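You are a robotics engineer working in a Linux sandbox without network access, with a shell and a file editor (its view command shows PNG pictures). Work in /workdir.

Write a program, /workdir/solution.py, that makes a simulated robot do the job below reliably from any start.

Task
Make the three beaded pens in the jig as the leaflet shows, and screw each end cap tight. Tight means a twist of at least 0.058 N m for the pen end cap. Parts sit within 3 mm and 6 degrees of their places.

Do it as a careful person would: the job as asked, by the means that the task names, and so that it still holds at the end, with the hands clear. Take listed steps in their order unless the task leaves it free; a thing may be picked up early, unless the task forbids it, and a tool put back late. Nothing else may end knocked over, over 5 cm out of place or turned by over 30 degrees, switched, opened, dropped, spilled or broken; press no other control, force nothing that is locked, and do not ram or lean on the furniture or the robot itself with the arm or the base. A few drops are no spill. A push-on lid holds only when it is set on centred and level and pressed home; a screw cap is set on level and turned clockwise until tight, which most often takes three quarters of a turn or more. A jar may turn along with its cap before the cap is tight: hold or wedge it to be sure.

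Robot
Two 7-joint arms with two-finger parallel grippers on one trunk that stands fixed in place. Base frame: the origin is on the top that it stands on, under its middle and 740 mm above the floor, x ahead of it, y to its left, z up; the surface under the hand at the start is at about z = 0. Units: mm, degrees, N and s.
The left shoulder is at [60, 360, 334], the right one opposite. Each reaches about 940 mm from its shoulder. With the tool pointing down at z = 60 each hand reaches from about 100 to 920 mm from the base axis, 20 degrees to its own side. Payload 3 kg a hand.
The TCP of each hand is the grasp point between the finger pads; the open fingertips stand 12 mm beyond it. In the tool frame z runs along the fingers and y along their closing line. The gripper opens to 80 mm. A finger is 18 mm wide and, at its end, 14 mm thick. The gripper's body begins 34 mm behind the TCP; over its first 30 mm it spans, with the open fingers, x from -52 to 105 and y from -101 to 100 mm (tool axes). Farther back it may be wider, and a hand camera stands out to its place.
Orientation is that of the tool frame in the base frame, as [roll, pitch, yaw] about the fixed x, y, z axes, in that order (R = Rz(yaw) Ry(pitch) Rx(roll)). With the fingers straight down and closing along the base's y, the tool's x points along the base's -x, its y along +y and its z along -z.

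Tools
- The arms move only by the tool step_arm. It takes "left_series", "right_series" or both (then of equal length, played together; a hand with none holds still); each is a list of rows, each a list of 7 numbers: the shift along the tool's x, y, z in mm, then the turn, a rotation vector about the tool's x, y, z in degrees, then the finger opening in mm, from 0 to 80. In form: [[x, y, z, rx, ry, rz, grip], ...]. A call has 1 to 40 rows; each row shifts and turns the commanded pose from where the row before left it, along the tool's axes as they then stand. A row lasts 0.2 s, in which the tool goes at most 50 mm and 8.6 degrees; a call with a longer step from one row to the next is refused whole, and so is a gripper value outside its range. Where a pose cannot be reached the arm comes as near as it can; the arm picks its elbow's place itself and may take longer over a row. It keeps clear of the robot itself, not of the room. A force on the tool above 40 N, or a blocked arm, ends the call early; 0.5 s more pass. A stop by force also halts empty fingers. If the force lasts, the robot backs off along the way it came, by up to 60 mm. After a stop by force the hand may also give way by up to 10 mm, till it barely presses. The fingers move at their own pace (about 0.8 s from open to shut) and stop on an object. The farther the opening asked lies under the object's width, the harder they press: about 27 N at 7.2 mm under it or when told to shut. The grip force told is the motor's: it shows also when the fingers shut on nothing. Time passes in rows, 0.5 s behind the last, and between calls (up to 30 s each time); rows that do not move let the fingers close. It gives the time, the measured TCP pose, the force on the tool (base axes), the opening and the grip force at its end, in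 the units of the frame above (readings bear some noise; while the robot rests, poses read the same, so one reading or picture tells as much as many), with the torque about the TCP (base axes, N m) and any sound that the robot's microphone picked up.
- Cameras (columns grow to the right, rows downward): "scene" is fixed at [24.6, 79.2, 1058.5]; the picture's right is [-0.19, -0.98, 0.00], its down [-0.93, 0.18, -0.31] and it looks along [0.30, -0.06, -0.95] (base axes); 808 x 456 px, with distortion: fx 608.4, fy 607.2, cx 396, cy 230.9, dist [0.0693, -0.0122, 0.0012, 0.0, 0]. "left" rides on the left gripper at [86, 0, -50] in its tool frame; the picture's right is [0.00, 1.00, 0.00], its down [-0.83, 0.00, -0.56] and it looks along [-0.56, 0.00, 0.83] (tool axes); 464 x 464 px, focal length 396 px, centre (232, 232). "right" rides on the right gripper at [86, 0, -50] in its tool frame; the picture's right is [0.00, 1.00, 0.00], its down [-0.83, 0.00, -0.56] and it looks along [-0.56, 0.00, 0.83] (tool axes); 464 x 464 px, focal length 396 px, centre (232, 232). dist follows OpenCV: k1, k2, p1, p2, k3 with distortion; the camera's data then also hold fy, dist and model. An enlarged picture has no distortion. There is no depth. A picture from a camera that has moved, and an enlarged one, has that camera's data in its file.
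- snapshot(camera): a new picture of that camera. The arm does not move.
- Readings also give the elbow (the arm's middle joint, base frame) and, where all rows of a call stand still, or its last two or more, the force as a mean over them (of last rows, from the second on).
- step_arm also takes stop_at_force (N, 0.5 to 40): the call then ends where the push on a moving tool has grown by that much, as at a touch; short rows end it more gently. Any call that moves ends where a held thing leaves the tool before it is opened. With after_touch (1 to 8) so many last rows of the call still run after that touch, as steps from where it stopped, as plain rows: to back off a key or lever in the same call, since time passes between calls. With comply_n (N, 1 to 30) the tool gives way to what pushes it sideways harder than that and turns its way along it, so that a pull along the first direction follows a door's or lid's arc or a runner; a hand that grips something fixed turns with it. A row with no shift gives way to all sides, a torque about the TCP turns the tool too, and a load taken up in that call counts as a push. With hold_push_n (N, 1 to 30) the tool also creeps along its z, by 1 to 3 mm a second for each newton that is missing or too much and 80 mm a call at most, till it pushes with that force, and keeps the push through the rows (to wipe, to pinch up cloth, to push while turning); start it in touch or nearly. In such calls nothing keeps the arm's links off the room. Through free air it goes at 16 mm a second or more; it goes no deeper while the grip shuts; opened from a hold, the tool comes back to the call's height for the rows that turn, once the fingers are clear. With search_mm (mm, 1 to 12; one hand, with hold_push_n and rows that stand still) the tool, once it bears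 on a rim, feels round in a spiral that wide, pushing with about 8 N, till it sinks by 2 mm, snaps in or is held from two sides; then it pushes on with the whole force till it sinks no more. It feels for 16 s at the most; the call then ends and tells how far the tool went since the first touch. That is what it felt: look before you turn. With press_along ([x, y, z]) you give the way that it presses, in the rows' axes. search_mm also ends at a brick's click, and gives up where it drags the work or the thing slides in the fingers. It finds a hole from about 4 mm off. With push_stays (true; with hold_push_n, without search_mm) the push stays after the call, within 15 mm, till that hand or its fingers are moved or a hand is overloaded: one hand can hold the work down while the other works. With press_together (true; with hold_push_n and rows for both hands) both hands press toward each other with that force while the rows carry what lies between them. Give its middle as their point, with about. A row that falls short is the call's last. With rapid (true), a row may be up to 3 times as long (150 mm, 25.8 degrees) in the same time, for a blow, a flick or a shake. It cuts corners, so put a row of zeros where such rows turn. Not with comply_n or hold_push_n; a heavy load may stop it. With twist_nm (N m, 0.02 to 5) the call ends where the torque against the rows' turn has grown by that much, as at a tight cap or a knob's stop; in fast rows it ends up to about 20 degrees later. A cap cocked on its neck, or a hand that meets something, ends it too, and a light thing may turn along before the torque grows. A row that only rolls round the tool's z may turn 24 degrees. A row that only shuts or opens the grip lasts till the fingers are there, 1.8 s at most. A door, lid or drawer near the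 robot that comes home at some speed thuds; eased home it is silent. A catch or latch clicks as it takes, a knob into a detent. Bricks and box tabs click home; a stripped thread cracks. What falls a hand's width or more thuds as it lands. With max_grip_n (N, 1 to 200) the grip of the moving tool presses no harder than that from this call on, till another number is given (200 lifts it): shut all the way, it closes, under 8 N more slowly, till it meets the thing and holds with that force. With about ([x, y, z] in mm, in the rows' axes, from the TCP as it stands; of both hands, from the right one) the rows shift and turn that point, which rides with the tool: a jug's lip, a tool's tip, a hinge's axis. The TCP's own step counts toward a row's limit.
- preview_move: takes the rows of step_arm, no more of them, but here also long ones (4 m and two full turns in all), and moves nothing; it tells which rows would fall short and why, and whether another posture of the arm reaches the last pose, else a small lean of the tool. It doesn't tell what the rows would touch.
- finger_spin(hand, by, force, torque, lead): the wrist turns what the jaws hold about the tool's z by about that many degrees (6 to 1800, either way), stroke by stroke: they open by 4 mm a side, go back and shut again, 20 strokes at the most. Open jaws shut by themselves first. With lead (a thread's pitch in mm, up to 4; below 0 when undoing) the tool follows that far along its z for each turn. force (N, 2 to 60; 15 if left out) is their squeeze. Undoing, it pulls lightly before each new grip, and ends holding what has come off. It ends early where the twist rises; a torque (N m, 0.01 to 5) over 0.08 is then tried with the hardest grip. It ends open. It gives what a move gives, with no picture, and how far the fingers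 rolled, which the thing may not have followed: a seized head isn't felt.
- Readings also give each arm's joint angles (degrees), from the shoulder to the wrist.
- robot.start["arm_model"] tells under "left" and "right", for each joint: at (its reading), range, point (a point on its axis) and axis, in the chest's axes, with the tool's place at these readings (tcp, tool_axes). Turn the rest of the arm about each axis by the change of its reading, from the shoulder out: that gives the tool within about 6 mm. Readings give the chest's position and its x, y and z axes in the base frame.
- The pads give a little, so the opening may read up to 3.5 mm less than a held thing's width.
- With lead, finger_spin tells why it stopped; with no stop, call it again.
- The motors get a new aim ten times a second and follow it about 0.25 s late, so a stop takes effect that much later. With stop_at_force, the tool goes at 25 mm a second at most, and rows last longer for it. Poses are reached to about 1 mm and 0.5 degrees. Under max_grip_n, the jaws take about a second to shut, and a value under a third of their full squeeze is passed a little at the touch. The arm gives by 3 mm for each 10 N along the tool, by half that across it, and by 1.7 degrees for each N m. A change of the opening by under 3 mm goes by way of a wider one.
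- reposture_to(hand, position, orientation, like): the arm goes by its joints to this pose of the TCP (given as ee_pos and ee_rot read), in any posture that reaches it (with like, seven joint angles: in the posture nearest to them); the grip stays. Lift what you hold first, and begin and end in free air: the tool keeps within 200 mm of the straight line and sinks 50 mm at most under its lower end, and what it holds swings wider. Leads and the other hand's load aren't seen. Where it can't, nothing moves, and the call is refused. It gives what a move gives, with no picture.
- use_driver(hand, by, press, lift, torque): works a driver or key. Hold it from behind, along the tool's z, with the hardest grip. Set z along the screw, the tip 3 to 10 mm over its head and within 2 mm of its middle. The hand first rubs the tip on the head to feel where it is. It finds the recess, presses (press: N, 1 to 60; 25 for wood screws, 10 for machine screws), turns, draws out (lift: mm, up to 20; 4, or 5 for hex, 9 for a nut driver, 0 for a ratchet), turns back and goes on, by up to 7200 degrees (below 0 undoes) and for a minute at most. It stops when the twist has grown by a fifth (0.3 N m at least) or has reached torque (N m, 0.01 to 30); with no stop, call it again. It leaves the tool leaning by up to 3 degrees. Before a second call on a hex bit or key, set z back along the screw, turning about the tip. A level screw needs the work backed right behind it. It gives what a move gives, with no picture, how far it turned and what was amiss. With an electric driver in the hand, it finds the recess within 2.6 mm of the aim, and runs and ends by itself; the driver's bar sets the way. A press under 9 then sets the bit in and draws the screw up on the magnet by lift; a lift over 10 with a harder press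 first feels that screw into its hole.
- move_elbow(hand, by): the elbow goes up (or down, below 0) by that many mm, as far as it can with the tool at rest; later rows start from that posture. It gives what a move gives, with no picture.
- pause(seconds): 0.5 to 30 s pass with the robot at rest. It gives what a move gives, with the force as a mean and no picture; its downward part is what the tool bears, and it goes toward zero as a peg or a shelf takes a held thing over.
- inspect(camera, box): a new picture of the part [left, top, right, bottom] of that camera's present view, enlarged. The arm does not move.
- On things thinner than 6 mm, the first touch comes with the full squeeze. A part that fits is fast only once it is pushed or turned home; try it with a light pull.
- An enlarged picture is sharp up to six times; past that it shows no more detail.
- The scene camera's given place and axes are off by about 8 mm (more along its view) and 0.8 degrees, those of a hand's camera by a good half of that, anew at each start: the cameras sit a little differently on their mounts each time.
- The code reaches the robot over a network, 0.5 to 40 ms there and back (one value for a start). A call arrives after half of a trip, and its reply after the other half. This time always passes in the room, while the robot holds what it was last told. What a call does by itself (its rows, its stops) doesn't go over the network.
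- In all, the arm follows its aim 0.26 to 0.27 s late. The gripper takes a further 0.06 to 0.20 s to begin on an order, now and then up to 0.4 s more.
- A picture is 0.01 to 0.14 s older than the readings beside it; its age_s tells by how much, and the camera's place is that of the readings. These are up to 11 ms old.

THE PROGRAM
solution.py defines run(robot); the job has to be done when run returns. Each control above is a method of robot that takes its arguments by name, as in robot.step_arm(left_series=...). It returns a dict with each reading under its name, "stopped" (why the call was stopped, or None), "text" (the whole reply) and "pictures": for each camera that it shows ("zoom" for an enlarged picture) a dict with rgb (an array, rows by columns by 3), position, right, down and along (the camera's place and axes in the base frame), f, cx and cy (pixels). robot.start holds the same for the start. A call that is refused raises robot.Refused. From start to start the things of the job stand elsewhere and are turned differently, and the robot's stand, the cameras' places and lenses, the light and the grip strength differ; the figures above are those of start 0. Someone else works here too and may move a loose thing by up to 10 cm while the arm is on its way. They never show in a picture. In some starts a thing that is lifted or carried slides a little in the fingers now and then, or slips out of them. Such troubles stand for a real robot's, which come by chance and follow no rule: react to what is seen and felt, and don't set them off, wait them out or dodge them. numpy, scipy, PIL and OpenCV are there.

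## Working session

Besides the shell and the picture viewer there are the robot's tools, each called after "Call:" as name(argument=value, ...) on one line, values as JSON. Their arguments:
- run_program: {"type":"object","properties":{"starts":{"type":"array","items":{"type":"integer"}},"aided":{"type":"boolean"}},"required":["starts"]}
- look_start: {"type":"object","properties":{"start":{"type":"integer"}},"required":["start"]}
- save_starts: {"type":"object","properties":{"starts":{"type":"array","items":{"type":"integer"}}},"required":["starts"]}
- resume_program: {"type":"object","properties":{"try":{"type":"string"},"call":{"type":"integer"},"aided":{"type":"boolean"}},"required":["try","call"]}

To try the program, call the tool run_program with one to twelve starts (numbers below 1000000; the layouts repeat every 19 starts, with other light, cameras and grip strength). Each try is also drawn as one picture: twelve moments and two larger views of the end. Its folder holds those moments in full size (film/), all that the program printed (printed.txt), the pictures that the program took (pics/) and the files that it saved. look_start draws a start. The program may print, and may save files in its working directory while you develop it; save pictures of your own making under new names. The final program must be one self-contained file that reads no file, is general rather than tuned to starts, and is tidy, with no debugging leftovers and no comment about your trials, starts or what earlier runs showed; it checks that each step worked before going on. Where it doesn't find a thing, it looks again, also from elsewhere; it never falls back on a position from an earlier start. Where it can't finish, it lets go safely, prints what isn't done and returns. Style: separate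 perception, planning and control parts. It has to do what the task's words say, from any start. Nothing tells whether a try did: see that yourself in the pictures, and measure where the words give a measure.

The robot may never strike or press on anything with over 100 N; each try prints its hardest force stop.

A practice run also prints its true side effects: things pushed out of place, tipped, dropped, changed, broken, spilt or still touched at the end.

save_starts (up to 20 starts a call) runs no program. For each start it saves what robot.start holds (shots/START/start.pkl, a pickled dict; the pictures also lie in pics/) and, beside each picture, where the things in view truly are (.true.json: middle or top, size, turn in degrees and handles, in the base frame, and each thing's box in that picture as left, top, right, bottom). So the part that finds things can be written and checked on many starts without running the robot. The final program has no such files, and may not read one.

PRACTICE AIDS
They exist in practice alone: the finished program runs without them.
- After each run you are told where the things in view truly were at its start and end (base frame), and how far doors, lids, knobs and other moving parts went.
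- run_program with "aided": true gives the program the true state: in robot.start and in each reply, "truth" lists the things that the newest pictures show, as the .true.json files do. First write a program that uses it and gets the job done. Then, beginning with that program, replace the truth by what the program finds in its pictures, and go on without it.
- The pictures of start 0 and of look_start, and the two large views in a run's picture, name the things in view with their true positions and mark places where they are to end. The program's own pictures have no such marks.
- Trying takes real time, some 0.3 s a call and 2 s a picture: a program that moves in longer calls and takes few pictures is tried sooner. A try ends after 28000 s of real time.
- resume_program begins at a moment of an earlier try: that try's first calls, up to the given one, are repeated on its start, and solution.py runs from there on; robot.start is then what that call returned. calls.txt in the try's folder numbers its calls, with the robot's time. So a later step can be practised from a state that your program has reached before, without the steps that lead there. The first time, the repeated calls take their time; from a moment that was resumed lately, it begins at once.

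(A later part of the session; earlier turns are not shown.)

```bash
cd /workdir && cat src/b4_scene.py src/a_head.py
```

```text
# ======================================================================================
# Perception: what is known of the scene
# ======================================================================================

@dataclass(frozen=True, eq=False)
class Kind:
    """A kind of part. Its own z runs along its hole, or along a barrel toward the rod's tip."""
    name: str
    shape: Shape
    turns: tuple                # the ways it may lie: roughly, and finely
    radius: float
    length: float
    colours: tuple
    period: float = 0.0         # it looks the same when turned by this much; 0 if round
    flats: tuple = ()           # the bearings, in its own frame, across which it can be gripped; () for any
    reversible: bool = True


ROUND = Kind("round bead", round_bead_shape(), (directions(45, 90), directions(15, 90)), 8.25, 15.0,
             ("red", "orange", "yellow", "green", "blue", "purple", "pink", "black"))
WOODEN = Kind("wooden bead", wooden_bead_shape(), (directions(30, 90), directions(18, 90)), 9.0, 22.0, ("brown",))
LANTERN = Kind("lantern bead", lantern_shape(), tuple(spun(directions(step, 90), (0, 15, 30)) for step in (45, 18)), 10.5, 22.0,
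               ("gold",), 45.0, (22.5, 67.5, 112.5, 157.5))
DAISY = Kind("daisy bead", daisy_shape(), (daisy_turns(15, (0, 22.5)), daisy_turns(10, np.arange(0, 180, 22.5))), 11.3, 22.0,
             ("white",), 180.0, (90.0, 0.0))
CAP = Kind("end cap", cap_shape(), (leaning((0, 360), (45, 60), (90, 12), (160, 45)), directions(18, 180)), 6.35, 15.0, ("chrome",), reversible=False)
BARREL = Kind("barrel", barrel_shape(), (), 6.65, 2 * BARREL_HALF, ("pink", "teal", "black"), 60.0, reversible=False)


@dataclass(frozen=True, eq=False)
class Flat:
    """A flat piece of furniture: its looks, the yaws that it may have, and its size."""
    shape: Shape
    yaws: range
    half: tuple
    top: float


PEG_BOARD = Flat(board_shape(100, 120), range(-90, 90, 3), (100, 120), BOARD_TOP)
BARREL_BOARD = Flat(board_shape(100, 100), range(-45, 45, 3), (100, 100), BOARD_TOP)
JIG = Flat(jig_shape(), range(0, 360, 4), (95, 42.5), PLATE_TOP)
FLATS = (PEG_BOARD, BARREL_BOARD, JIG)

COLOURS = {  # hue, its spread, then the ranges of saturation and value
    "red": (-4, 7, 0.5, 1.0, 0.3, 1.0), "orange": (33, 7, 0.4, 1.0, 0.45, 1.0), "yellow": (51, 7, 0.3, 1.0, 0.45, 1.0),
    "green": (146, 12, 0.3, 1.0, 0.25, 1.0), "teal": (168, 16, 0.15, 1.0, 0.2, 1.0), "blue": (206, 12, 0.3, 1.0, 0.3, 1.0),
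    "purple": (283, 14, 0.3, 1.0, 0.25, 1.0), "pink": (333, 13, 0.12, 0.62, 0.45, 1.0), "black": (0, 999, 0.0, 0.6, 0.0, 0.18),
    "brown": (20, 12, 0.1, 0.8, 0.12, 0.75), "gold": (39, 10, 0.35, 0.95, 0.35, 1.0), "white": (0, 999, 0.0, 0.25, 0.55, 1.0),
    "chrome": (0, 999, 0.0, 0.45, 0.25, 1.0)}


def colour_at(views, place, radius):
    """Hue, saturation and value of what the views show round a place."""
    spots = shift_grid(radius, radius / 4, [0.0])[:, :2]
    spots = spots[np.hypot(*spots.T) <= radius]
    rgb = np.median([sample(view.rgb, view.project(place + spots @ view.axes.T[:2])) for view in views], axis=(0, 1))
    return cv2.cvtColor(np.float32([[rgb / 255]]), cv2.COLOR_RGB2HSV)[0, 0]


def colour_misfit(hsv, name):
    """About 1 at the edge of what passes for the named colour."""
    hue, spread, *ranges = COLOURS[name]
    beyond = np.abs(hsv[..., 1:] - np.clip(hsv[..., 1:], ranges[::2], ranges[1::2])) / 0.06
    return np.sqrt((wrap(hsv[..., 0] - hue) / spread) ** 2 + (beyond ** 2).sum(-1))


@dataclass(frozen=True)
class Column:
    """An obstacle that stands on the table: a rectangle grown by a radius, up to a top
    that may rise along its own x."""
    at: np.ndarray
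    top: float
    radius: float = 0.0
    half: tuple = (0.0, 0.0)
    yaw: float = 0.0
    slope: float = 0.0

    def distance(self, points):
        (c, s, _), dx, dy = heading(self.yaw), points[..., 0] - self.at[0], points[..., 1] - self.at[1]
        x = c * dx + s * dy
        u, v = np.abs(x) - self.half[0], np.abs(c * dy - s * dx) - self.half[1]
        beside = np.hypot(np.maximum(u, 0), np.maximum(v, 0)) + np.minimum(np.maximum(u, v), 0) - self.radius
        above = (points[..., 2] - self.top - self.slope * np.clip(x, -self.half[0], self.half[0])) / np.hypot(1, self.slope)
        return np.hypot(np.maximum(beside, 0), np.maximum(above, 0)) + np.minimum(np.maximum(beside, above), 0)


UNSEEN = [Column(np.array([300.0, 0.0]), 170.0, 0.0, (300.0, 800.0)),       # what to keep above before anything is known
          Column(np.array([750.0, 0.0]), 275.0, 0.0, (250.0, 800.0))]


def distance_to(columns, points, horizon=60.0):
    """How far each point is from the nearest column, up to the horizon."""
    flat = points.reshape(-1, 3)
    low, high = flat.min(0), flat.max(0)
    nearest = np.full(points.shape[:-1], horizon, np.float32)
    for column in columns:
        gap = np.linalg.norm(np.clip(column.at[:2], low[:2], high[:2]) - column.at[:2]) - np.hypot(*column.half) - column.radius
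        if max(gap, low[2] - column.top - column.slope * column.half[0]) < horizon:
            nearest = np.minimum(nearest, column.distance(points))
    return nearest


def in_sight(columns, eye, place, girth=4.0, skip=14.0):
    steps = np.arange(skip, max(np.linalg.norm(eye - place) - 20, skip + 1), 4.0)
    return distance_to(columns, place + steps[:, None] * unit(eye - place), 2 * girth + 1).min() > girth


@dataclass(eq=False)
class Part:
    kind: Kind
    p: np.ndarray
    R: np.ndarray
    hsv: np.ndarray
    support: float = 0.0
    sunk: float = 0.0           # how deep a barrel stands in a hole
    examined: bool = False      # whether it has been seen from close by

    @property
    def axis(self):
        return self.R[:, 2]

    @property
    def tip(self):
        return self.p + self.kind.length / 2 * self.axis

    @property
    def ends(self):
        return np.array([2 * self.p - self.tip, self.tip])

    @property
    def sure(self):
        return self.kind is BARREL or self.support > 0.48

    @property
    def lean(self):
        """How far it is from standing upright."""
        angle = angle_between(self.axis, UP)
        return min(angle, 180 - angle) if self.kind.reversible else angle

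    @property
    def unrest(self):
        """How far it is from the way it rests on the table."""
        return abs(90 - self.lean) if self.kind is BARREL else self.lean

    @property
    def shape(self):
        return barrel_shape(self.sunk) if self.sunk else self.kind.shape

    def carried(self, p, R):
        """The part as it lies when its frame of reference is at that pose."""
        return replace(self, p=p + R @ self.p, R=R @ self.R)

    def seen_from(self, p, R):
        return replace(self, p=(self.p - p) @ R, R=R.T @ self.R)

    def columns(self):
        points = self.p + self.kind.shape.points @ self.R.T
        if self.sunk:
            return [Column(self.p, self.p[2] + COLLAR_TOP, 8.0), Column(self.tip, self.tip[2], 2.0)]
        centre, size, yaw = cv2.minAreaRect(points[:, :2].astype(np.float32))
        radius = 0.5 * min(size) * (1.0 if self.kind is ROUND or self.axis[2] > 0.95 else 0.4)
        return [Column(np.array(centre), points[:, 2].max(), radius, (size[0] / 2 - radius, size[1] / 2 - radius), yaw)]


@dataclass(eq=False)
class Pen:
    """One of the jig's three places and what has been put there, from the barrel up."""
    colour: str
    index: int
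    stack: list = field(default_factory=list)
    barrel: Part = None

    @property
    def beaded(self):
        return sum(kind.length for kind in self.stack if kind not in (BARREL, CAP))

    def seat(self, kind, below=None):
        """How far above the barrel's middle a part's middle lies, on top of all or of so many parts."""
        return BARREL_HALF + 1.0 if kind is CAP else COLLAR_TOP + sum(bead.length for bead in self.stack[1:below]) + kind.length / 2


@dataclass(eq=False)
class Scene:
    fixed: list                 # the robot's own feet
    peg_board: Fit = None
    barrel_board: Fit = None
    jig: Fit = None
    leaflet: Fit = None
    pens: list = field(default_factory=list)
    parts: list = field(default_factory=list)

    def socket(self, pen):
        return self.jig.p + self.jig.R @ SOCKETS_AT[pen.index]

    def holders(self):
        return self.barrel_board.p + HOLDERS_AT @ self.barrel_board.R.T

    def holes(self):
        """Where a loose barrel may stand, in a holder or an empty socket: its foot, its yaw and the hole's depth."""
        depth = SOCKET_TOP - PLATE_TOP
        return ([(foot, bearing(self.barrel_board.R[:, 0]), HOLDER_TOP - BOARD_TOP) for foot in self.holders()]
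                + [(self.socket(pen) - depth * UP, bearing(self.jig.R[:, 1]), depth) for pen in self.pens if not pen.barrel])

    @property
    def flats(self):
        return [self.peg_board, self.barrel_board, self.jig]

    def slabs(self):
        return [Column(fit.p, model.top, 0.0, model.half, bearing(fit.R[:, 0])) for fit, model in zip(self.flats, FLATS) if fit]

    def shift(self, index, new):
        """Notes that one of the flat things has been moved, with what stands on it."""
        old, slab = self.flats[index], self.slabs()[index]
        for part in self.parts + [pen.barrel for pen in self.pens if pen.barrel]:
            if slab.distance(part.p * [1, 1, 0]) < 0:
                moved = part.seen_from(old.p, old.R).carried(new.p, new.R)
                part.p, part.R = moved.p, moved.R
        old.p, old.R = new.p, new.R

    def level(self, place):
        """The height of what one would stand a thing on there."""
        return max([slab.top for slab in self.slabs() if slab.distance(place * [1, 1, 0]) < 0], default=0.0)

    def pegs(self):
        pegs = self.peg_board.p + PEGS_AT @ self.peg_board.R.T
        pins = self.barrel_board.p + (HOLDERS_AT * [-1, 1, 1]) @ self.barrel_board.R.T
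        return ([Column(at, 13.0, 4.8) for at in pegs] + [Column(at, 27.0, 1.8) for at in pegs]
                + [Column(at, 14.0, 1.5) for at in pins])

    def tall_furniture(self):
        run, yaw = LEAFLET_TOP / LEAFLET_SLOPE, bearing(self.leaflet.R[:, 0])
        return [*self.fixed, *(Column(at, HOLDER_TOP, 12.0) for at in self.holders()),
                *(Column(self.socket(pen), SOCKET_TOP, 12.0) for pen in self.pens),
                Column(self.leaflet.p + run / 2 * heading(yaw), LEAFLET_TOP / 2, 0.0, (run / 2, LEAFLET_HALF + 5), yaw, LEAFLET_SLOPE),
                Column(self.leaflet.p + (run + 20) * heading(yaw), LEAFLET_TOP, 0.0, (22, LEAFLET_HALF + 5), yaw)]

    def pen_columns(self, pen):
        if not pen.barrel:
            return []
        top = pen.barrel.p[2] + COLLAR_TOP + pen.beaded
        capped = [Column(pen.barrel.tip, pen.barrel.tip[2] + 11, 7.0)]
        return pen.barrel.columns() + [Column(pen.barrel.p, top, 12.0)] * (pen.beaded > 0) + capped * (CAP in pen.stack)

    def obstacles(self, but=None):
        """Everything that stands on the table and its slabs, but for the given part."""
        if not self.pens:
            return [*self.fixed, *UNSEEN]
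        return [*self.pegs(), *self.tall_furniture(),
                *(column for part in self.parts if part is not but and part.sure for column in part.columns()),
                *(column for pen in self.pens for column in self.pen_columns(pen))]

    def screens(self, but=None):
        """The obstacles that are tall enough to hide a part."""
        return [column for column in self.obstacles(but) if column.top > 35]

    def candidates(self, kind, colour):
        """The loose parts that pass for what is asked, the likeliest first."""
        parts = sorted((part for part in self.parts if part.kind is kind), key=lambda part: -part.support)
        if len(kind.colours) == 1 or not parts:
            return parts
        misfits, limit = np.array([[colour_misfit(part.hsv, name) for name in kind.colours] for part in parts]), 4.0 if kind is BARREL else 2.5
        rows, columns = optimize.linear_sum_assignment(np.minimum(misfits, limit + 0.5) ** 2 - [[part.support] for part in parts])
        return [parts[i] for i, j in zip(rows, columns) if kind.colours[j] == colour and misfits[i, j] < limit]

    def lookalikes(self, kind, colour):
        """The parts that have only been seen from afar and may yet be what is asked."""
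        def may_be(part):
            if BARREL in (kind, part.kind):
                return part.kind is kind
            return colour_misfit(part.hsv, colour) < 2.5 or min(colour_misfit(part.hsv, name) for name in part.kind.colours) > 1.6

        return sorted((part for part in self.parts if not part.examined and may_be(part)), key=lambda part: colour_misfit(part.hsv, colour))
"""Makes three beaded pens in their jig and screws their end caps tight.

Units are mm, degrees, N and s; places are given in the robot's base frame.
The file has four parts: perception, planning, control and the job itself.
"""
from contextlib import suppress
from dataclasses import dataclass, field, replace
from heapq import merge
from itertools import islice, product

import cv2
import numpy as np
from scipy import fft, ndimage, optimize
from scipy.spatial.transform import Rotation

UP = np.array([0.0, 0.0, 1.0])
CAMERA_AT = np.array([86.0, 0.0, -50.0])            # hand camera, tool frame; its axes are right, down, along
CAMERA_AXES = np.array([[0.0, -0.8269, -0.5623], [1.0, 0.0, 0.0], [0.0, -0.5623, 0.8269]])
CAMERA_DOWN_TILT = 34.0                             # the tool's tilt that makes it look straight down


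class Setback(Exception):
    """A step did not work; it can be tried again."""


class OutOfReach(Setback):
    """The arm could not go all the way that it was told."""


def unit(v):
    v = np.asarray(v, float)
    return v / np.sqrt((v * v).sum(-1, keepdims=True) + 1e-24)


def cross(a, b):
    a, b = np.asarray(a), np.asarray(b)
    return a[..., [1, 2, 0]] * b[..., [2, 0, 1]] - a[..., [2, 0, 1]] * b[..., [1, 2, 0]]


def wrap(angle, period=360.0):
    return (angle + period / 2) % period - period / 2


def heading(yaw):
    angle = np.radians(yaw)
    return np.stack([np.cos(angle), np.sin(angle), 0.0 * angle], -1)


def bearing(v):
    return float(np.degrees(np.arctan2(v[1], v[0])))


def turn(rotvec):
    return Rotation.from_rotvec(rotvec, degrees=True).as_matrix()


def rotvec_of(matrix):
    return Rotation.from_matrix(matrix).as_rotvec(degrees=True)


def angle_between(a, b):
    return float(np.degrees(np.arccos(np.clip(unit(a) @ unit(b), -1.0, 1.0))))


def turn_onto(a, b):
    """The least turn that takes one direction to another."""
    return turn(angle_between(a, b) * unit(cross(a, b)))


def tool_axes(yaw, tilt):
    """Tool frame with a level closing line. At tilt 0 the fingers point down and the
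    camera looks toward the yaw; a positive tilt raises the camera."""
    ahead, across = heading(yaw), heading(np.add(yaw, 90))
    c, s = np.cos(np.radians(tilt))[..., None], np.sin(np.radians(tilt))[..., None]
    return np.stack([s * UP - c * ahead, across, -c * UP - s * ahead], -1)


@dataclass(frozen=True)
class Pose:
    """A tool pose. The yaw is not wrapped, so that it also tells the way round."""
    p: np.ndarray
    yaw: float
    tilt: float = 0.0

    @property
    def R(self):
        return tool_axes(self.yaw, self.tilt)

    def shifted(self, shift):
        return replace(self, p=self.p + shift)

    def raised(self, dz):
        return self.shifted(dz * UP)

    def at_height(self, z):
        return self.raised(z - self.p[2])

    def toward(self, other, share):
        return Pose(self.p + share * (other.p - self.p), self.yaw + share * (other.yaw - self.yaw),
                    self.tilt + share * (other.tilt - self.tilt))

    def near(self, other):
        return np.linalg.norm(self.p - other.p) < 30 and abs(self.yaw - other.yaw) < 12 and abs(self.tilt - other.tilt) < 4

    @staticmethod
    def putting(point, place, yaw, tilt):
        """The pose that puts a point of the tool frame at a place."""
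        return Pose(place - tool_axes(yaw, tilt) @ point, yaw, tilt)

    @staticmethod
    def looking_at(place, yaw, tilt, distance):
        return Pose.putting(CAMERA_AT + distance * CAMERA_AXES[:, 2], np.asarray(place, float), yaw, tilt)
```

```bash
cd /workdir && cat src/b5_survey.py && sed -n 88,160p src/c_plan.py
```

```text
# ======================================================================================
# Perception: finding things on the table
# ======================================================================================

class Plan:
    """A grid over the work area, onto which views are laid out flat."""

    def __init__(self, cell, low=(40.0, -660.0), high=(660.0, 660.0)):
        self.cell, self.low = cell, np.array(low)
        self.xy = np.dstack(np.meshgrid(*(np.arange(a, b, cell) for a, b in zip(low, high))))
        self.size = self.xy.shape[:2]

    @staticmethod
    def under(view, z, cell):
        """A grid over what a view shows of the table."""
        corners = view.on_level(np.array(view.rgb.shape[1::-1]) * [[0, 0], [0, 1], [1, 0], [1, 1]], z)[:, :2]
        return Plan(cell, np.maximum(corners.min(0), [-200, -750]), np.minimum(corners.max(0), [800, 750]))

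    def points(self, z):
        return np.dstack([self.xy, np.full(self.size, z)])

    def edges(self, view, z, faint=2.0):
        """The view's edge field as it would lie on a level, and the cells that it shows."""
        pixels, shown = view.project(self.points(z)), view.shows(self.points(z))
        blur = 0.4 * self.cell * view.f / (view.eye[2] - z)
        flat = sample(cv2.GaussianBlur(view.rgb, (0, 0), blur), pixels, cv2.BORDER_REPLICATE)
        return edge_field(*sharp_gradients(flat, shown=shown), faint) * shown, shown


def match_flat(shape, plan, field_, yaws):
    """Lays the shape's lines on an edge field at each yaw. Returns the best place and turn."""
    size = [cv2.getOptimalDFTSize(n + 50) for n in plan.size]
    spectrum, best = fft.fft2(field_.astype(np.complex64), size), (-np.inf, None, None)
    for yaw in yaws:
        R = turn(yaw * UP)
        cells, along = np.round(shape.lines.at @ R.T / plan.cell).astype(int), shape.lines.along @ R.T
        stamp = np.zeros(size, np.complex64)
        np.add.at(stamp, (cells[:, 1], cells[:, 0]), -(along[:, 0] + 1j * along[:, 1]) ** 2)
        score = fft.ifft2(spectrum * fft.fft2(stamp).conj()).real[:plan.size[0], :plan.size[1]]
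        cell = np.unravel_index(score.argmax(), plan.size)
        best = max(best, (score[cell], np.append(plan.xy[cell], 0.0), R), key=lambda entry: entry[0])
    return best[1:]


def find_flat(models, views):
    """Finds flat things in views from above."""
    plan = Plan(2.0)
    fields, shown = zip(*(plan.edges(view, BOARD_TOP) for view in views))
    field_ = sum(fields) / np.maximum(np.sum(shown, 0), 1)
    field_ = ndimage.gaussian_filter(field_.real, 0.8) + 1j * ndimage.gaussian_filter(field_.imag, 0.8)
    fits = []
    for model in models:
        p, R = match_flat(model.shape, plan, field_, model.yaws)
        patches = [Patch(view, p, 150) for view in sorted(views, key=lambda view: np.linalg.norm(view.eye - p))[:4]]
        fits.append(refine(model.shape, patches, p, R, spread=(5, 5, 0, 0, 0, 5), reaches=(3, 2, 1.2, 0.8, 0.5, 0.5)))
        field_ = field_ * (np.abs((plan.points(0) - p) @ R)[..., :2] > np.add(model.half, 3)).any(-1)
    return fits


def is_gone(model, fit, views):
    """Whether the views clearly miss a flat thing's edges where they were."""
    now = judge(model.shape, [Patch(view, fit.p, 150) for view in views], fit.p, fit.R, reach=1.2)
    return now.support < 0.25 and now.evidence < -10


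def find_leaflet(spots, views):
    """Finds the leaflet's face among the spots, then its sides in the views."""
    spots = spots[(np.abs(spots - [500, 0, 145]) < [300, 600, 120]).all(1)]
    best = (0, 0.0, 0.0)
    for yaw in np.arange(-60, 60, 0.5):
        feet = np.sort(spots @ heading(yaw) - spots[:, 2] / LEAFLET_SLOPE)
        counts = np.searchsorted(feet, feet + 3.0) - np.arange(len(feet))
        best = max(best, (counts.max(), yaw, feet[counts.argmax()] + 1.5)) if len(feet) else best
    count, yaw, foot = best
    if count < 30:
        return None
    R, shape = turn(yaw * UP), leaflet_shape()
    x, y, z = (spots @ R).T
    low, high = np.percentile(y[np.abs(x - z / LEAFLET_SLOPE - foot) < 2], [2, 98])
    patches = [Patch(view, R @ [foot + 60, (low + high) / 2, 100], 500) for view in views]
    middles = np.arange(min(high - LEAFLET_HALF, (low + high) / 2) - 5, max(low + LEAFLET_HALF, (low + high) / 2) + 10, 5.0)
    return best_fit(shape, patches, [(R @ [foot, middle, 0], R) for middle in middles], spread=(2, 5, 0, 0, 0, 0.5), frame=R, reaches=(3, 1.5, 0.8))


def read_labels(jig, views):
    """The jig's three places, each with its label's colour."""
    hsv = [colour_at([view for view in views if view.shows(at)], at, 5.0) for at in jig.p + LABELS_AT @ jig.R.T]
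    misfits = [[min(colour_misfit(x, name), 4.0) if name != "black" else 2.0 for name in BARREL.colours] for x in hsv]
    return [Pen(BARREL.colours[j], i) for i, j in zip(*optimize.linear_sum_assignment(misfits))]


def round_spots(scene, view, level=12.0):
    """Places where the view shows a small closed outline, and how clearly."""
    plan = Plan.under(view, level, 0.9)
    field_, shown = plan.edges(view, level, faint=5.0)
    x, y = np.meshgrid(*2 * [plan.cell * np.arange(-17, 18)])
    scores = []
    for radius in (5.0, 6.5, 8.3, 10.0, 11.5):
        band = np.exp(-0.5 * ((np.hypot(x, y) - radius) / (0.12 * radius)) ** 2)
        wanted = np.exp(2j * np.arctan2(y, x)) * band / band.sum()
        scores.append(sum(cv2.filter2D(take(field_).astype(np.float32), -1, take(wanted)) for take in (np.real, np.imag)))
    score = np.max(scores, 0)
    peaks = (score == ndimage.maximum_filter(score, 13)) & (score > 0.22) & shown
    screens, pegs, spots = scene.screens(), scene.pegs(), []
    for clear, small, place in zip(score[peaks], np.argmax(scores, 0)[peaks] < 2, plan.points(level)[peaks]):
        if in_sight(screens, view.eye, place, 2.0) and not (small and distance_to(pegs, place) < 1.5):
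            spots.append((clear, view.on_level(view.project(place), scene.level(place) + level)))
    return spots


def identify(views, place, shifts, spread_z, finely):
    """The small part that the views show near a place, if any."""
    patches, hsv, best = [Patch(view, place, 14 + np.abs(shifts).max()) for view in views], colour_at(views, place, 6.0), (0.0, None)
    for kind in (ROUND, WOODEN, LANTERN, CAP, DAISY):
        if min(colour_misfit(hsv, name) for name in kind.colours) < 3.0:
            starts = search(kind.shape, patches, place, kind.turns[finely], shifts, 4)
            fit = best_fit(kind.shape, patches, starts, spread=(5, 5, spread_z, 30, 30, 30))
            part = Part(kind, fit.p, fit.R, colour_at(views, fit.p, 0.7 * kind.radius), fit.support)
            worth = fit.evidence - 3 * min(colour_misfit(part.hsv, name) for name in kind.colours) ** 2
            best = max(best, (worth, part if fit.support > 0.4 else None), key=lambda entry: entry[0])
    return best[1]


def clear_views(scene, views, place, count):
    """The nearest views in which nothing stands before a place."""
    screens = scene.screens()
    views = [view for view in views if view.shows(place + circle(9, 0, 6)).all() and in_sight(screens, view.eye, place)]
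    return sorted(views, key=lambda view: np.linalg.norm(view.eye - place))[:count]


def find_small_parts(scene, views, wanted, most):
    """Looks at the clearest spots of the views, at the places that are wanted."""
    spots, tried, parts = [spot for view in views for spot in round_spots(scene, view)], [], []
    for _, place in sorted(spots, key=lambda spot: -spot[0]):
        if len(tried) < most and wanted(place) and all(np.linalg.norm(place - other) > 8 for other in tried) \
                and all(np.linalg.norm((place - part.p)[:2]) > part.kind.radius + 2 for part in parts):
            tried.append(place)
            place = np.append(place[:2], scene.level(place) + 9.0)
            seeing = clear_views(scene, views, place, 2)
            parts += filter(None, [identify(seeing, place, shift_grid(9.0, 1.0, [-3.0, 0.0, 3.0]), 2.5, False)] if seeing else [])
    parts.sort(key=lambda part: -part.support)
    return [part for i, part in enumerate(parts)
            if all(np.linalg.norm((part.p - other.p)[:2]) > 0.6 * (part.kind.radius + other.kind.radius) for other in parts[:i])]


def measure_part(part, views):
    """What close views show at a part's place."""
    found = identify(views, part.p, shift_grid(6.0, 0.7, np.arange(-3.0, 4.0, 1.5)), 4.0, True)
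    return found and stood_up(found)


def stood_up(part):
    """A part that is nearly upright stands exactly so."""
    return replace(part, R=turn_onto(part.axis, UP * np.sign(part.axis[2])) @ part.R) if part.lean < 6 else part


def find_hole(daisy, views):
    """A daisy's hole runs through one of four pairs of petals. Returns the daisy turned to the
    likeliest of them, and whether the views clearly show a hole there."""
    findings = []
    for roll in (0, 45, 90, 135):
        turned, dark, seen = replace(daisy, R=daisy.R @ turn([0, roll, 0])), 0.02, 0.2
        for view, end in product(views, (1, -1)):
            spots = turned.p + [[x, y, 10.9 * end] for y in (-3.5, -0.8, 0.8, 3.5) for x in (-0.5, 0.5)] @ turned.R.T
            facing = end * turned.axis @ unit(view.eye - turned.p)
            if facing > 0.35 and view.shows(spots).all():
                shades = sample(view.rgb, view.project(spots)).reshape(4, -1).mean(1)
                dark, seen = dark + facing * (1 - shades[1:3].mean() / max(shades[[0, 3]].min(), 1.0)), seen + facing
        findings.append((dark / seen, turned))
    darkness, likeliest = max(findings, key=lambda finding: finding[0])
    return stood_up(likeliest), darkness > 0.22


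def measure_barrel(views, foot, yaw, sunk, beaded=0.0, lean=2.4):
    """The barrel that stands in a hole with its foot at that place."""
    shape, pivot = barrel_shape(sunk, beaded), foot + sunk / 2 * UP
    patches = [Patch(view, foot + (sunk / 2 + BARREL_HALF + 10) * UP, 55) for view in views]
    turns = [turn(tilt) @ turn(yaw * UP) for tilt in shift_grid(lean, 0.6, [0.0])]
    starts = [(pivot + (BARREL_HALF - sunk / 2) * R[:, 2], R) for R in turns]
    starts.sort(key=lambda start: -judge(shape, patches, *start, reach=0.7).evidence)
    fit = best_fit(shape, patches, starts[:4], spread=(2, 2, 1, 2, 2, 8))
    starts = sorted(((fit.p, R) for R in spun([fit.R], range(-28, 30, 4))), key=lambda start: -judge(shape, patches, *start, reach=0.3).evidence)
    fit = best_fit(shape, patches, starts[:3], spread=(1, 1, 1, 1, 1, 4), reaches=(0.35, 0.25, 0.2, 0.2))
    return Part(BARREL, fit.p, fit.R, colour_at(views, fit.p - 14 * fit.R[:, 2], 3.0), fit.support, sunk)


def find_barrels(views, holes):
    """The barrels that stand in these holes."""
    found = []
    for foot, yaw, depth in holes:
        seeing = [view for view in views if view.shows(foot + [[0, 0, 30], [0, 0, 85]]).all()]
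        seeing.sort(key=lambda view: abs(angle_between(view.eye - foot - 60 * UP, UP) - 30))
        found += [measure_barrel(seeing[:3], foot, yaw, depth, lean=1.2)] if seeing else []
    return [part for part in found if part.support > 0.25]


def strangeness(view, colour):
    """For each pixel how far it is from a colour."""
    return np.minimum(colour_misfit(cv2.cvtColor(view.rgb / np.float32(255), cv2.COLOR_RGB2HSV), colour), 3.0).astype(np.float32)


def streaks(view, strange):
    """Where a view shows a streak of a colour, as long and as wide as a barrel's body: how clearly, its middle and its direction."""
    plan = Plan.under(view, 10.0, 1.5)
    points, (x, y) = plan.points(10.0), np.meshgrid(*2 * [plan.cell * np.arange(-22, 23)])
    flat, yaws, scores = np.where(view.shows(points), sample(strange, view.project(points)), np.float32(3.0)), np.arange(0.0, 180.0, 5.0), []
    for c, s, _ in heading(yaws):
        long, aside = np.abs(c * x + s * y) < 30, np.abs(c * y - s * x)
        body, flanks = long & (aside < 4.5), long & (np.abs(aside - 11) < 2.5)
        scores.append(cv2.filter2D(flat, -1, flanks / flanks.sum() - body / body.sum()))
    score = np.max(scores, 0)
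    peaks = (score == ndimage.maximum_filter(score, 21)) & (score > 0.7)
    return list(zip(score[peaks], points[peaks], heading(yaws[np.argmax(scores, 0)[peaks]])))


def measure_fallen(views, poses, reaches=(2.0, 1.4, 1.0, 0.7, 0.5, 0.35)):
    """The barrel that lies or leans at about one of these poses."""
    shape, patches = BARREL.shape, [Patch(view, poses[0][0], 90) for view in views]
    fit = best_fit(shape, patches, poses, spread=(5, 5, 8, 8, 8, 8), reaches=reaches)
    for shifts, rolls in ((np.arange(-9.0, 9.1, 0.6), [0]), ([0.0], range(-28, 30, 4))):
        starts = [(fit.p + shift * fit.R[:, 2], R) for shift in shifts for R in spun([fit.R], rolls)]
        starts.sort(key=lambda start: -judge(shape, patches, *start, reach=0.35).evidence)
        fit = best_fit(shape, patches, starts[:3], spread=(1, 1, 1, 1, 1, 4), frame=fit.R, reaches=(0.5, 0.35, 0.25, 0.2))
    return Part(BARREL, fit.p, fit.R, colour_at(views, fit.p - BODY_BELOW * fit.R[:, 2], 4.0), fit.support)


def find_fallen(views, colour, taken):
    """The barrel of that colour which lies or leans somewhere, away from the places that are taken."""
    strange, found = {view: strangeness(view, colour) for view in views}, []
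    seen = sorted(((*streak, view) for view in views for streak in streaks(view, strange[view])), key=lambda streak: -streak[0])
    along = np.array([-40, -28, -20, -10, 0, 10, 20, 28, 40])[:, None]
    for _, place, direction, first in seen[:8]:
        sight, rises = unit(first.eye - place), np.radians(np.arange(-72.0, 73.0, 4.0))[:, None]
        middles = place + np.array([(z - 10) / sight[2] * sight + shift * direction for z in np.arange(6.0, 75.0, 3.0) for shift in range(-9, 10, 3)])
        axes = unit(direction + np.tan(rises) * sight)
        points = middles[:, None, None] + along * axes[:, None]
        seeing = sorted((view for view in views if view.shows(place + along * direction).all()), key=lambda view: np.linalg.norm(view.eye - place))[:3]
        cost = np.abs(axes[:, 2]) / 4 + middles[:, 2:] / 300 + 9.0 * (middles[:, 2:] - 40 * np.abs(axes[:, 2]) < 0)
        for view in seeing:
            blurred = cv2.GaussianBlur(strange[view], (0, 0), 3.0 * view.f / view.depth(place))
            cost = cost + sample(blurred, view.project(points), cv2.BORDER_REPLICATE) @ np.where(np.abs(along[:, 0]) < 30, 1.0, -1.0) / 7 / len(seeing)
        i, j = np.unravel_index(cost.argmin(), cost.shape)
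        poses = [(middles[i] + BODY_BELOW * way, turn_onto(UP, way)) for way in (axes[j], -axes[j])]
        found += [measure_fallen(seeing, poses)] if seeing else []
    found = [part for part in found if part.support > 0.3 and colour_misfit(part.hsv, colour) < 3.0 and part.p[2] > -10
             and all(np.linalg.norm(part.p - place) > 25 for place in taken)]
    return sorted(found, key=lambda part: -part.support)[:1]


def measure_socket(views, place, jig_R, heights=(0.0,)):
    shape, R = socket_shape(), jig_R @ turn(90 * UP)
    patches = [Patch(view, place - 10 * UP, 28) for view in views]
    starts = search(shape, patches, place, spun([R], (-3, 0, 3)), shift_grid(5.0, 0.5, heights), 2)
    return best_fit(shape, patches, starts, spread=(3, 3, 0.5, 0, 0, 3))


def measure_again(part, view):
    """Where one more view shows a part that may have shifted a little on the table."""
    fit = refine(part.shape, [Patch(view, part.p, 0.5 * part.kind.length + 10)], part.p, part.R, spread=(0.7, 0.7, 0.1, 0.3, 0.3, 1))
    return replace(part, p=fit.p, R=fit.R, support=fit.support)


def measure_load(gripped, view):
    """Where a view of the hand's own camera shows the part that it holds (tool frame). From
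    where it was gripped, the part can slide down between the pads and swing down about them."""
    kind, part = gripped.kind, gripped.carried(view.tool_p, view.tool_R)
    spare = max(kind.length / 2 - kind.radius, 0.0)
    pivot = np.clip(-gripped.p @ gripped.axis, -spare, spare) * UP
    shape, patches, at = kind.shape.about(pivot), [Patch(view, part.p, 0.7 * kind.length + 14)], part.p + part.R @ pivot
    about_x, about_z = (3, 0.4) if kind is BARREL and abs(gripped.axis[0]) > 0.7 else (1, 3)
    kept = refine(shape, patches, at, part.R, spread=(0.05, 0.5, 2.0, about_x, 0.5, about_z), frame=view.tool_R)
    swings, slides = np.arange(-24.0, 25.0, 6.0), range(0, 15, 5)
    if kind is BARREL:
        swings, slides = (np.arange(-6.0, 6.1, 0.6), range(0, 40, 5)) if part.lean < 10 else (np.arange(-90.0, 90.1, 0.9), range(0, 10, 5))
        swings = [swing for swing in swings if (turn([0, swing, 0]) - np.eye(3))[2] @ gripped.axis * (BODY_BELOW + pivot[2]) < 2.0]
    turns, shifts = [turn(swing * view.tool_R[:, 1]) @ part.R for swing in swings], np.outer(np.arange(-2.5, 2.6, 0.5), UP)
    starts = [start for slide in slides for start in search(shape, patches, at - slide * UP, turns, shifts, 2)]
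    slid = best_fit(shape, patches, starts, spread=(0.05, 0.5, 2.0, about_x, 4, about_z), frame=view.tool_R)
    fit = slid if slid.evidence > kept.evidence + 7 + 0.2 * abs(kept.evidence) else kept
    return replace(gripped, p=fit.p - fit.R @ pivot, R=fit.R, support=fit.support).seen_from(view.tool_p, view.tool_R)


def measure_seat(kind, barrel, seat, views, turns, highest):
    """Where on a barrel's rod the views show a part of that kind: at its seat, or up to so far above."""
    patches = [Patch(view, barrel.p + (seat + 4) * barrel.axis, 26) for view in views]
    shifts = np.array([rise * barrel.axis + shift for rise in np.arange(-2.0, highest, 0.7) for shift in shift_grid(1.5, 0.5, [0.0])])
    starts = search(kind.shape, patches, barrel.p + seat * barrel.axis, turns, shifts, 3)
    return best_fit(kind.shape, patches, starts, spread=(0.7, 0.7, 3, 2, 2, 8))

def balls_in(low, high, radius, step, margin=0.0):
    """Balls (x, y, z, radius) that line a box."""
    low, high = np.add(low, radius), np.subtract(high, radius)
    ticks = [np.linspace(a, b, 1 + int(np.ceil(max(b - a, 0) / step))) for a, b in zip(low, high)]
    centres = np.array(list(product(*ticks)))
    centres = centres[(np.isclose(centres, low) | np.isclose(centres, high)).any(1)]
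    return np.column_stack([centres, np.full(len(centres), radius + margin)])


FINGER = np.vstack([balls_in([-9, 0, -5], [9, 14.4, 12], 0.0, 3.8), balls_in([-10, 4, -15], [10, 21, -3], 3.0, 6.0, 1.0),
                    balls_in([-11, 10, -34], [11, 26, -14], 3.0, 6.0, 1.0)])
HAND = np.vstack([balls_in([-19, -101, -150], [19, 101, -34], 10.0, 15.0, 4.0), balls_in([-52, -11, -80], [-28, 11, -44], 8.0, 9.0, 4.0),
                  [[x, 0, z, radius] for x, z, radius in ((90, -65, 22), (66, -76, 13), (52, -83, 13), (38, -90, 13))],
                  [[*centre, 15.0] for z in (-117, -140) for centre in circle(34, z, 12)[:-1]], [[0, 0, -165, 50], [0, 0, -210, 55]]])


def balls_of(part):
    """Balls that cover a part."""
    along = np.arange(min(part.kind.radius - part.kind.length / 2, 0.0), part.kind.length / 2 - part.kind.radius + 4, 8.0)
    return np.column_stack([part.p + along[:, None] * part.axis, np.full(len(along), part.kind.radius + 1)])


def clearances(scene, poses, openings, but=None, load=None, joints=None):
    """For each pose how far the hand keeps from the table and its slabs, and from all else."""
    p, R = np.array([pose.p for pose in poses]), tool_axes(*np.transpose([(pose.yaw, pose.tilt) for pose in poses]))
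    spread = np.broadcast_to(openings, len(poses))[:, None, None] * R[:, None, :, 1] / 2
    groups = [(FINGER, spread), (FINGER * [1, -1, 1, 1], -spread), (HAND, 0.0)] + ([(balls_of(load), 0.0)] if load else [])
    groups = [((p[:, None] + shift + balls[:, :3] @ R.transpose(0, 2, 1)).astype(np.float32), balls[:, 3]) for balls, shift in groups]
    if joints is not None:
        forearm = joints[:, 4:5] + np.linspace(0, 1, 7)[:, None] * (joints[:, 3:4] - joints[:, 4:5])
        groups.append((forearm, np.full(7, 62.0)))
    slabs, others, floor, rest = scene.slabs(), scene.obstacles(but), np.inf, np.inf
    for centres, radii in groups:
        horizon = radii.max() + 25.0
        floor = np.minimum(floor, (np.minimum(distance_to(slabs, centres, horizon), centres[..., 2]) - radii).min(1))
        rest = np.minimum(rest, (distance_to(others, centres, horizon) - radii).min(1))
    return floor, rest


# ======================================================================================
# Planning: choosing poses and ways
# ======================================================================================

FINGER_PLAY = 6.0                                   # how much wider than a part the fingers are opened
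TILTS = (0, 12, -12, 24, -24, -32, 35, 45, 50)      # at which the hand can work on the table
COARSE, FINE = (15.0, TILTS), (5.0, range(-32, 51, 4))                  # the step of the yaws, and the tilts, to try


@dataclass
class Option:
    cost: float
    pose: Pose
    opening: float
    load: Part = None           # the part as it lies in the tool frame
    direct: bool = True         # whether, so held, it can go straight onto its pen
    arm: object = None

    @property
    def width(self):
        return self.opening - FINGER_PLAY


def cheapest(options, surcharge, batch=48):
    """Yields the options in the order of their cost plus a surcharge that is dear to work out."""
    options, ready = sorted((option for option in options if np.isfinite(option.cost)), key=lambda option: option.cost), []
    while options or ready:
        if options and (not ready or options[0].cost < ready[0].cost):
            some, options = options[:batch], options[batch:]
            ready += [replace(option, cost=option.cost + extra) for option, extra in zip(some, surcharge(some)) if np.isfinite(extra)]
            ready.sort(key=lambda option: option.cost)
        else:
            yield ready.pop(0)
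```

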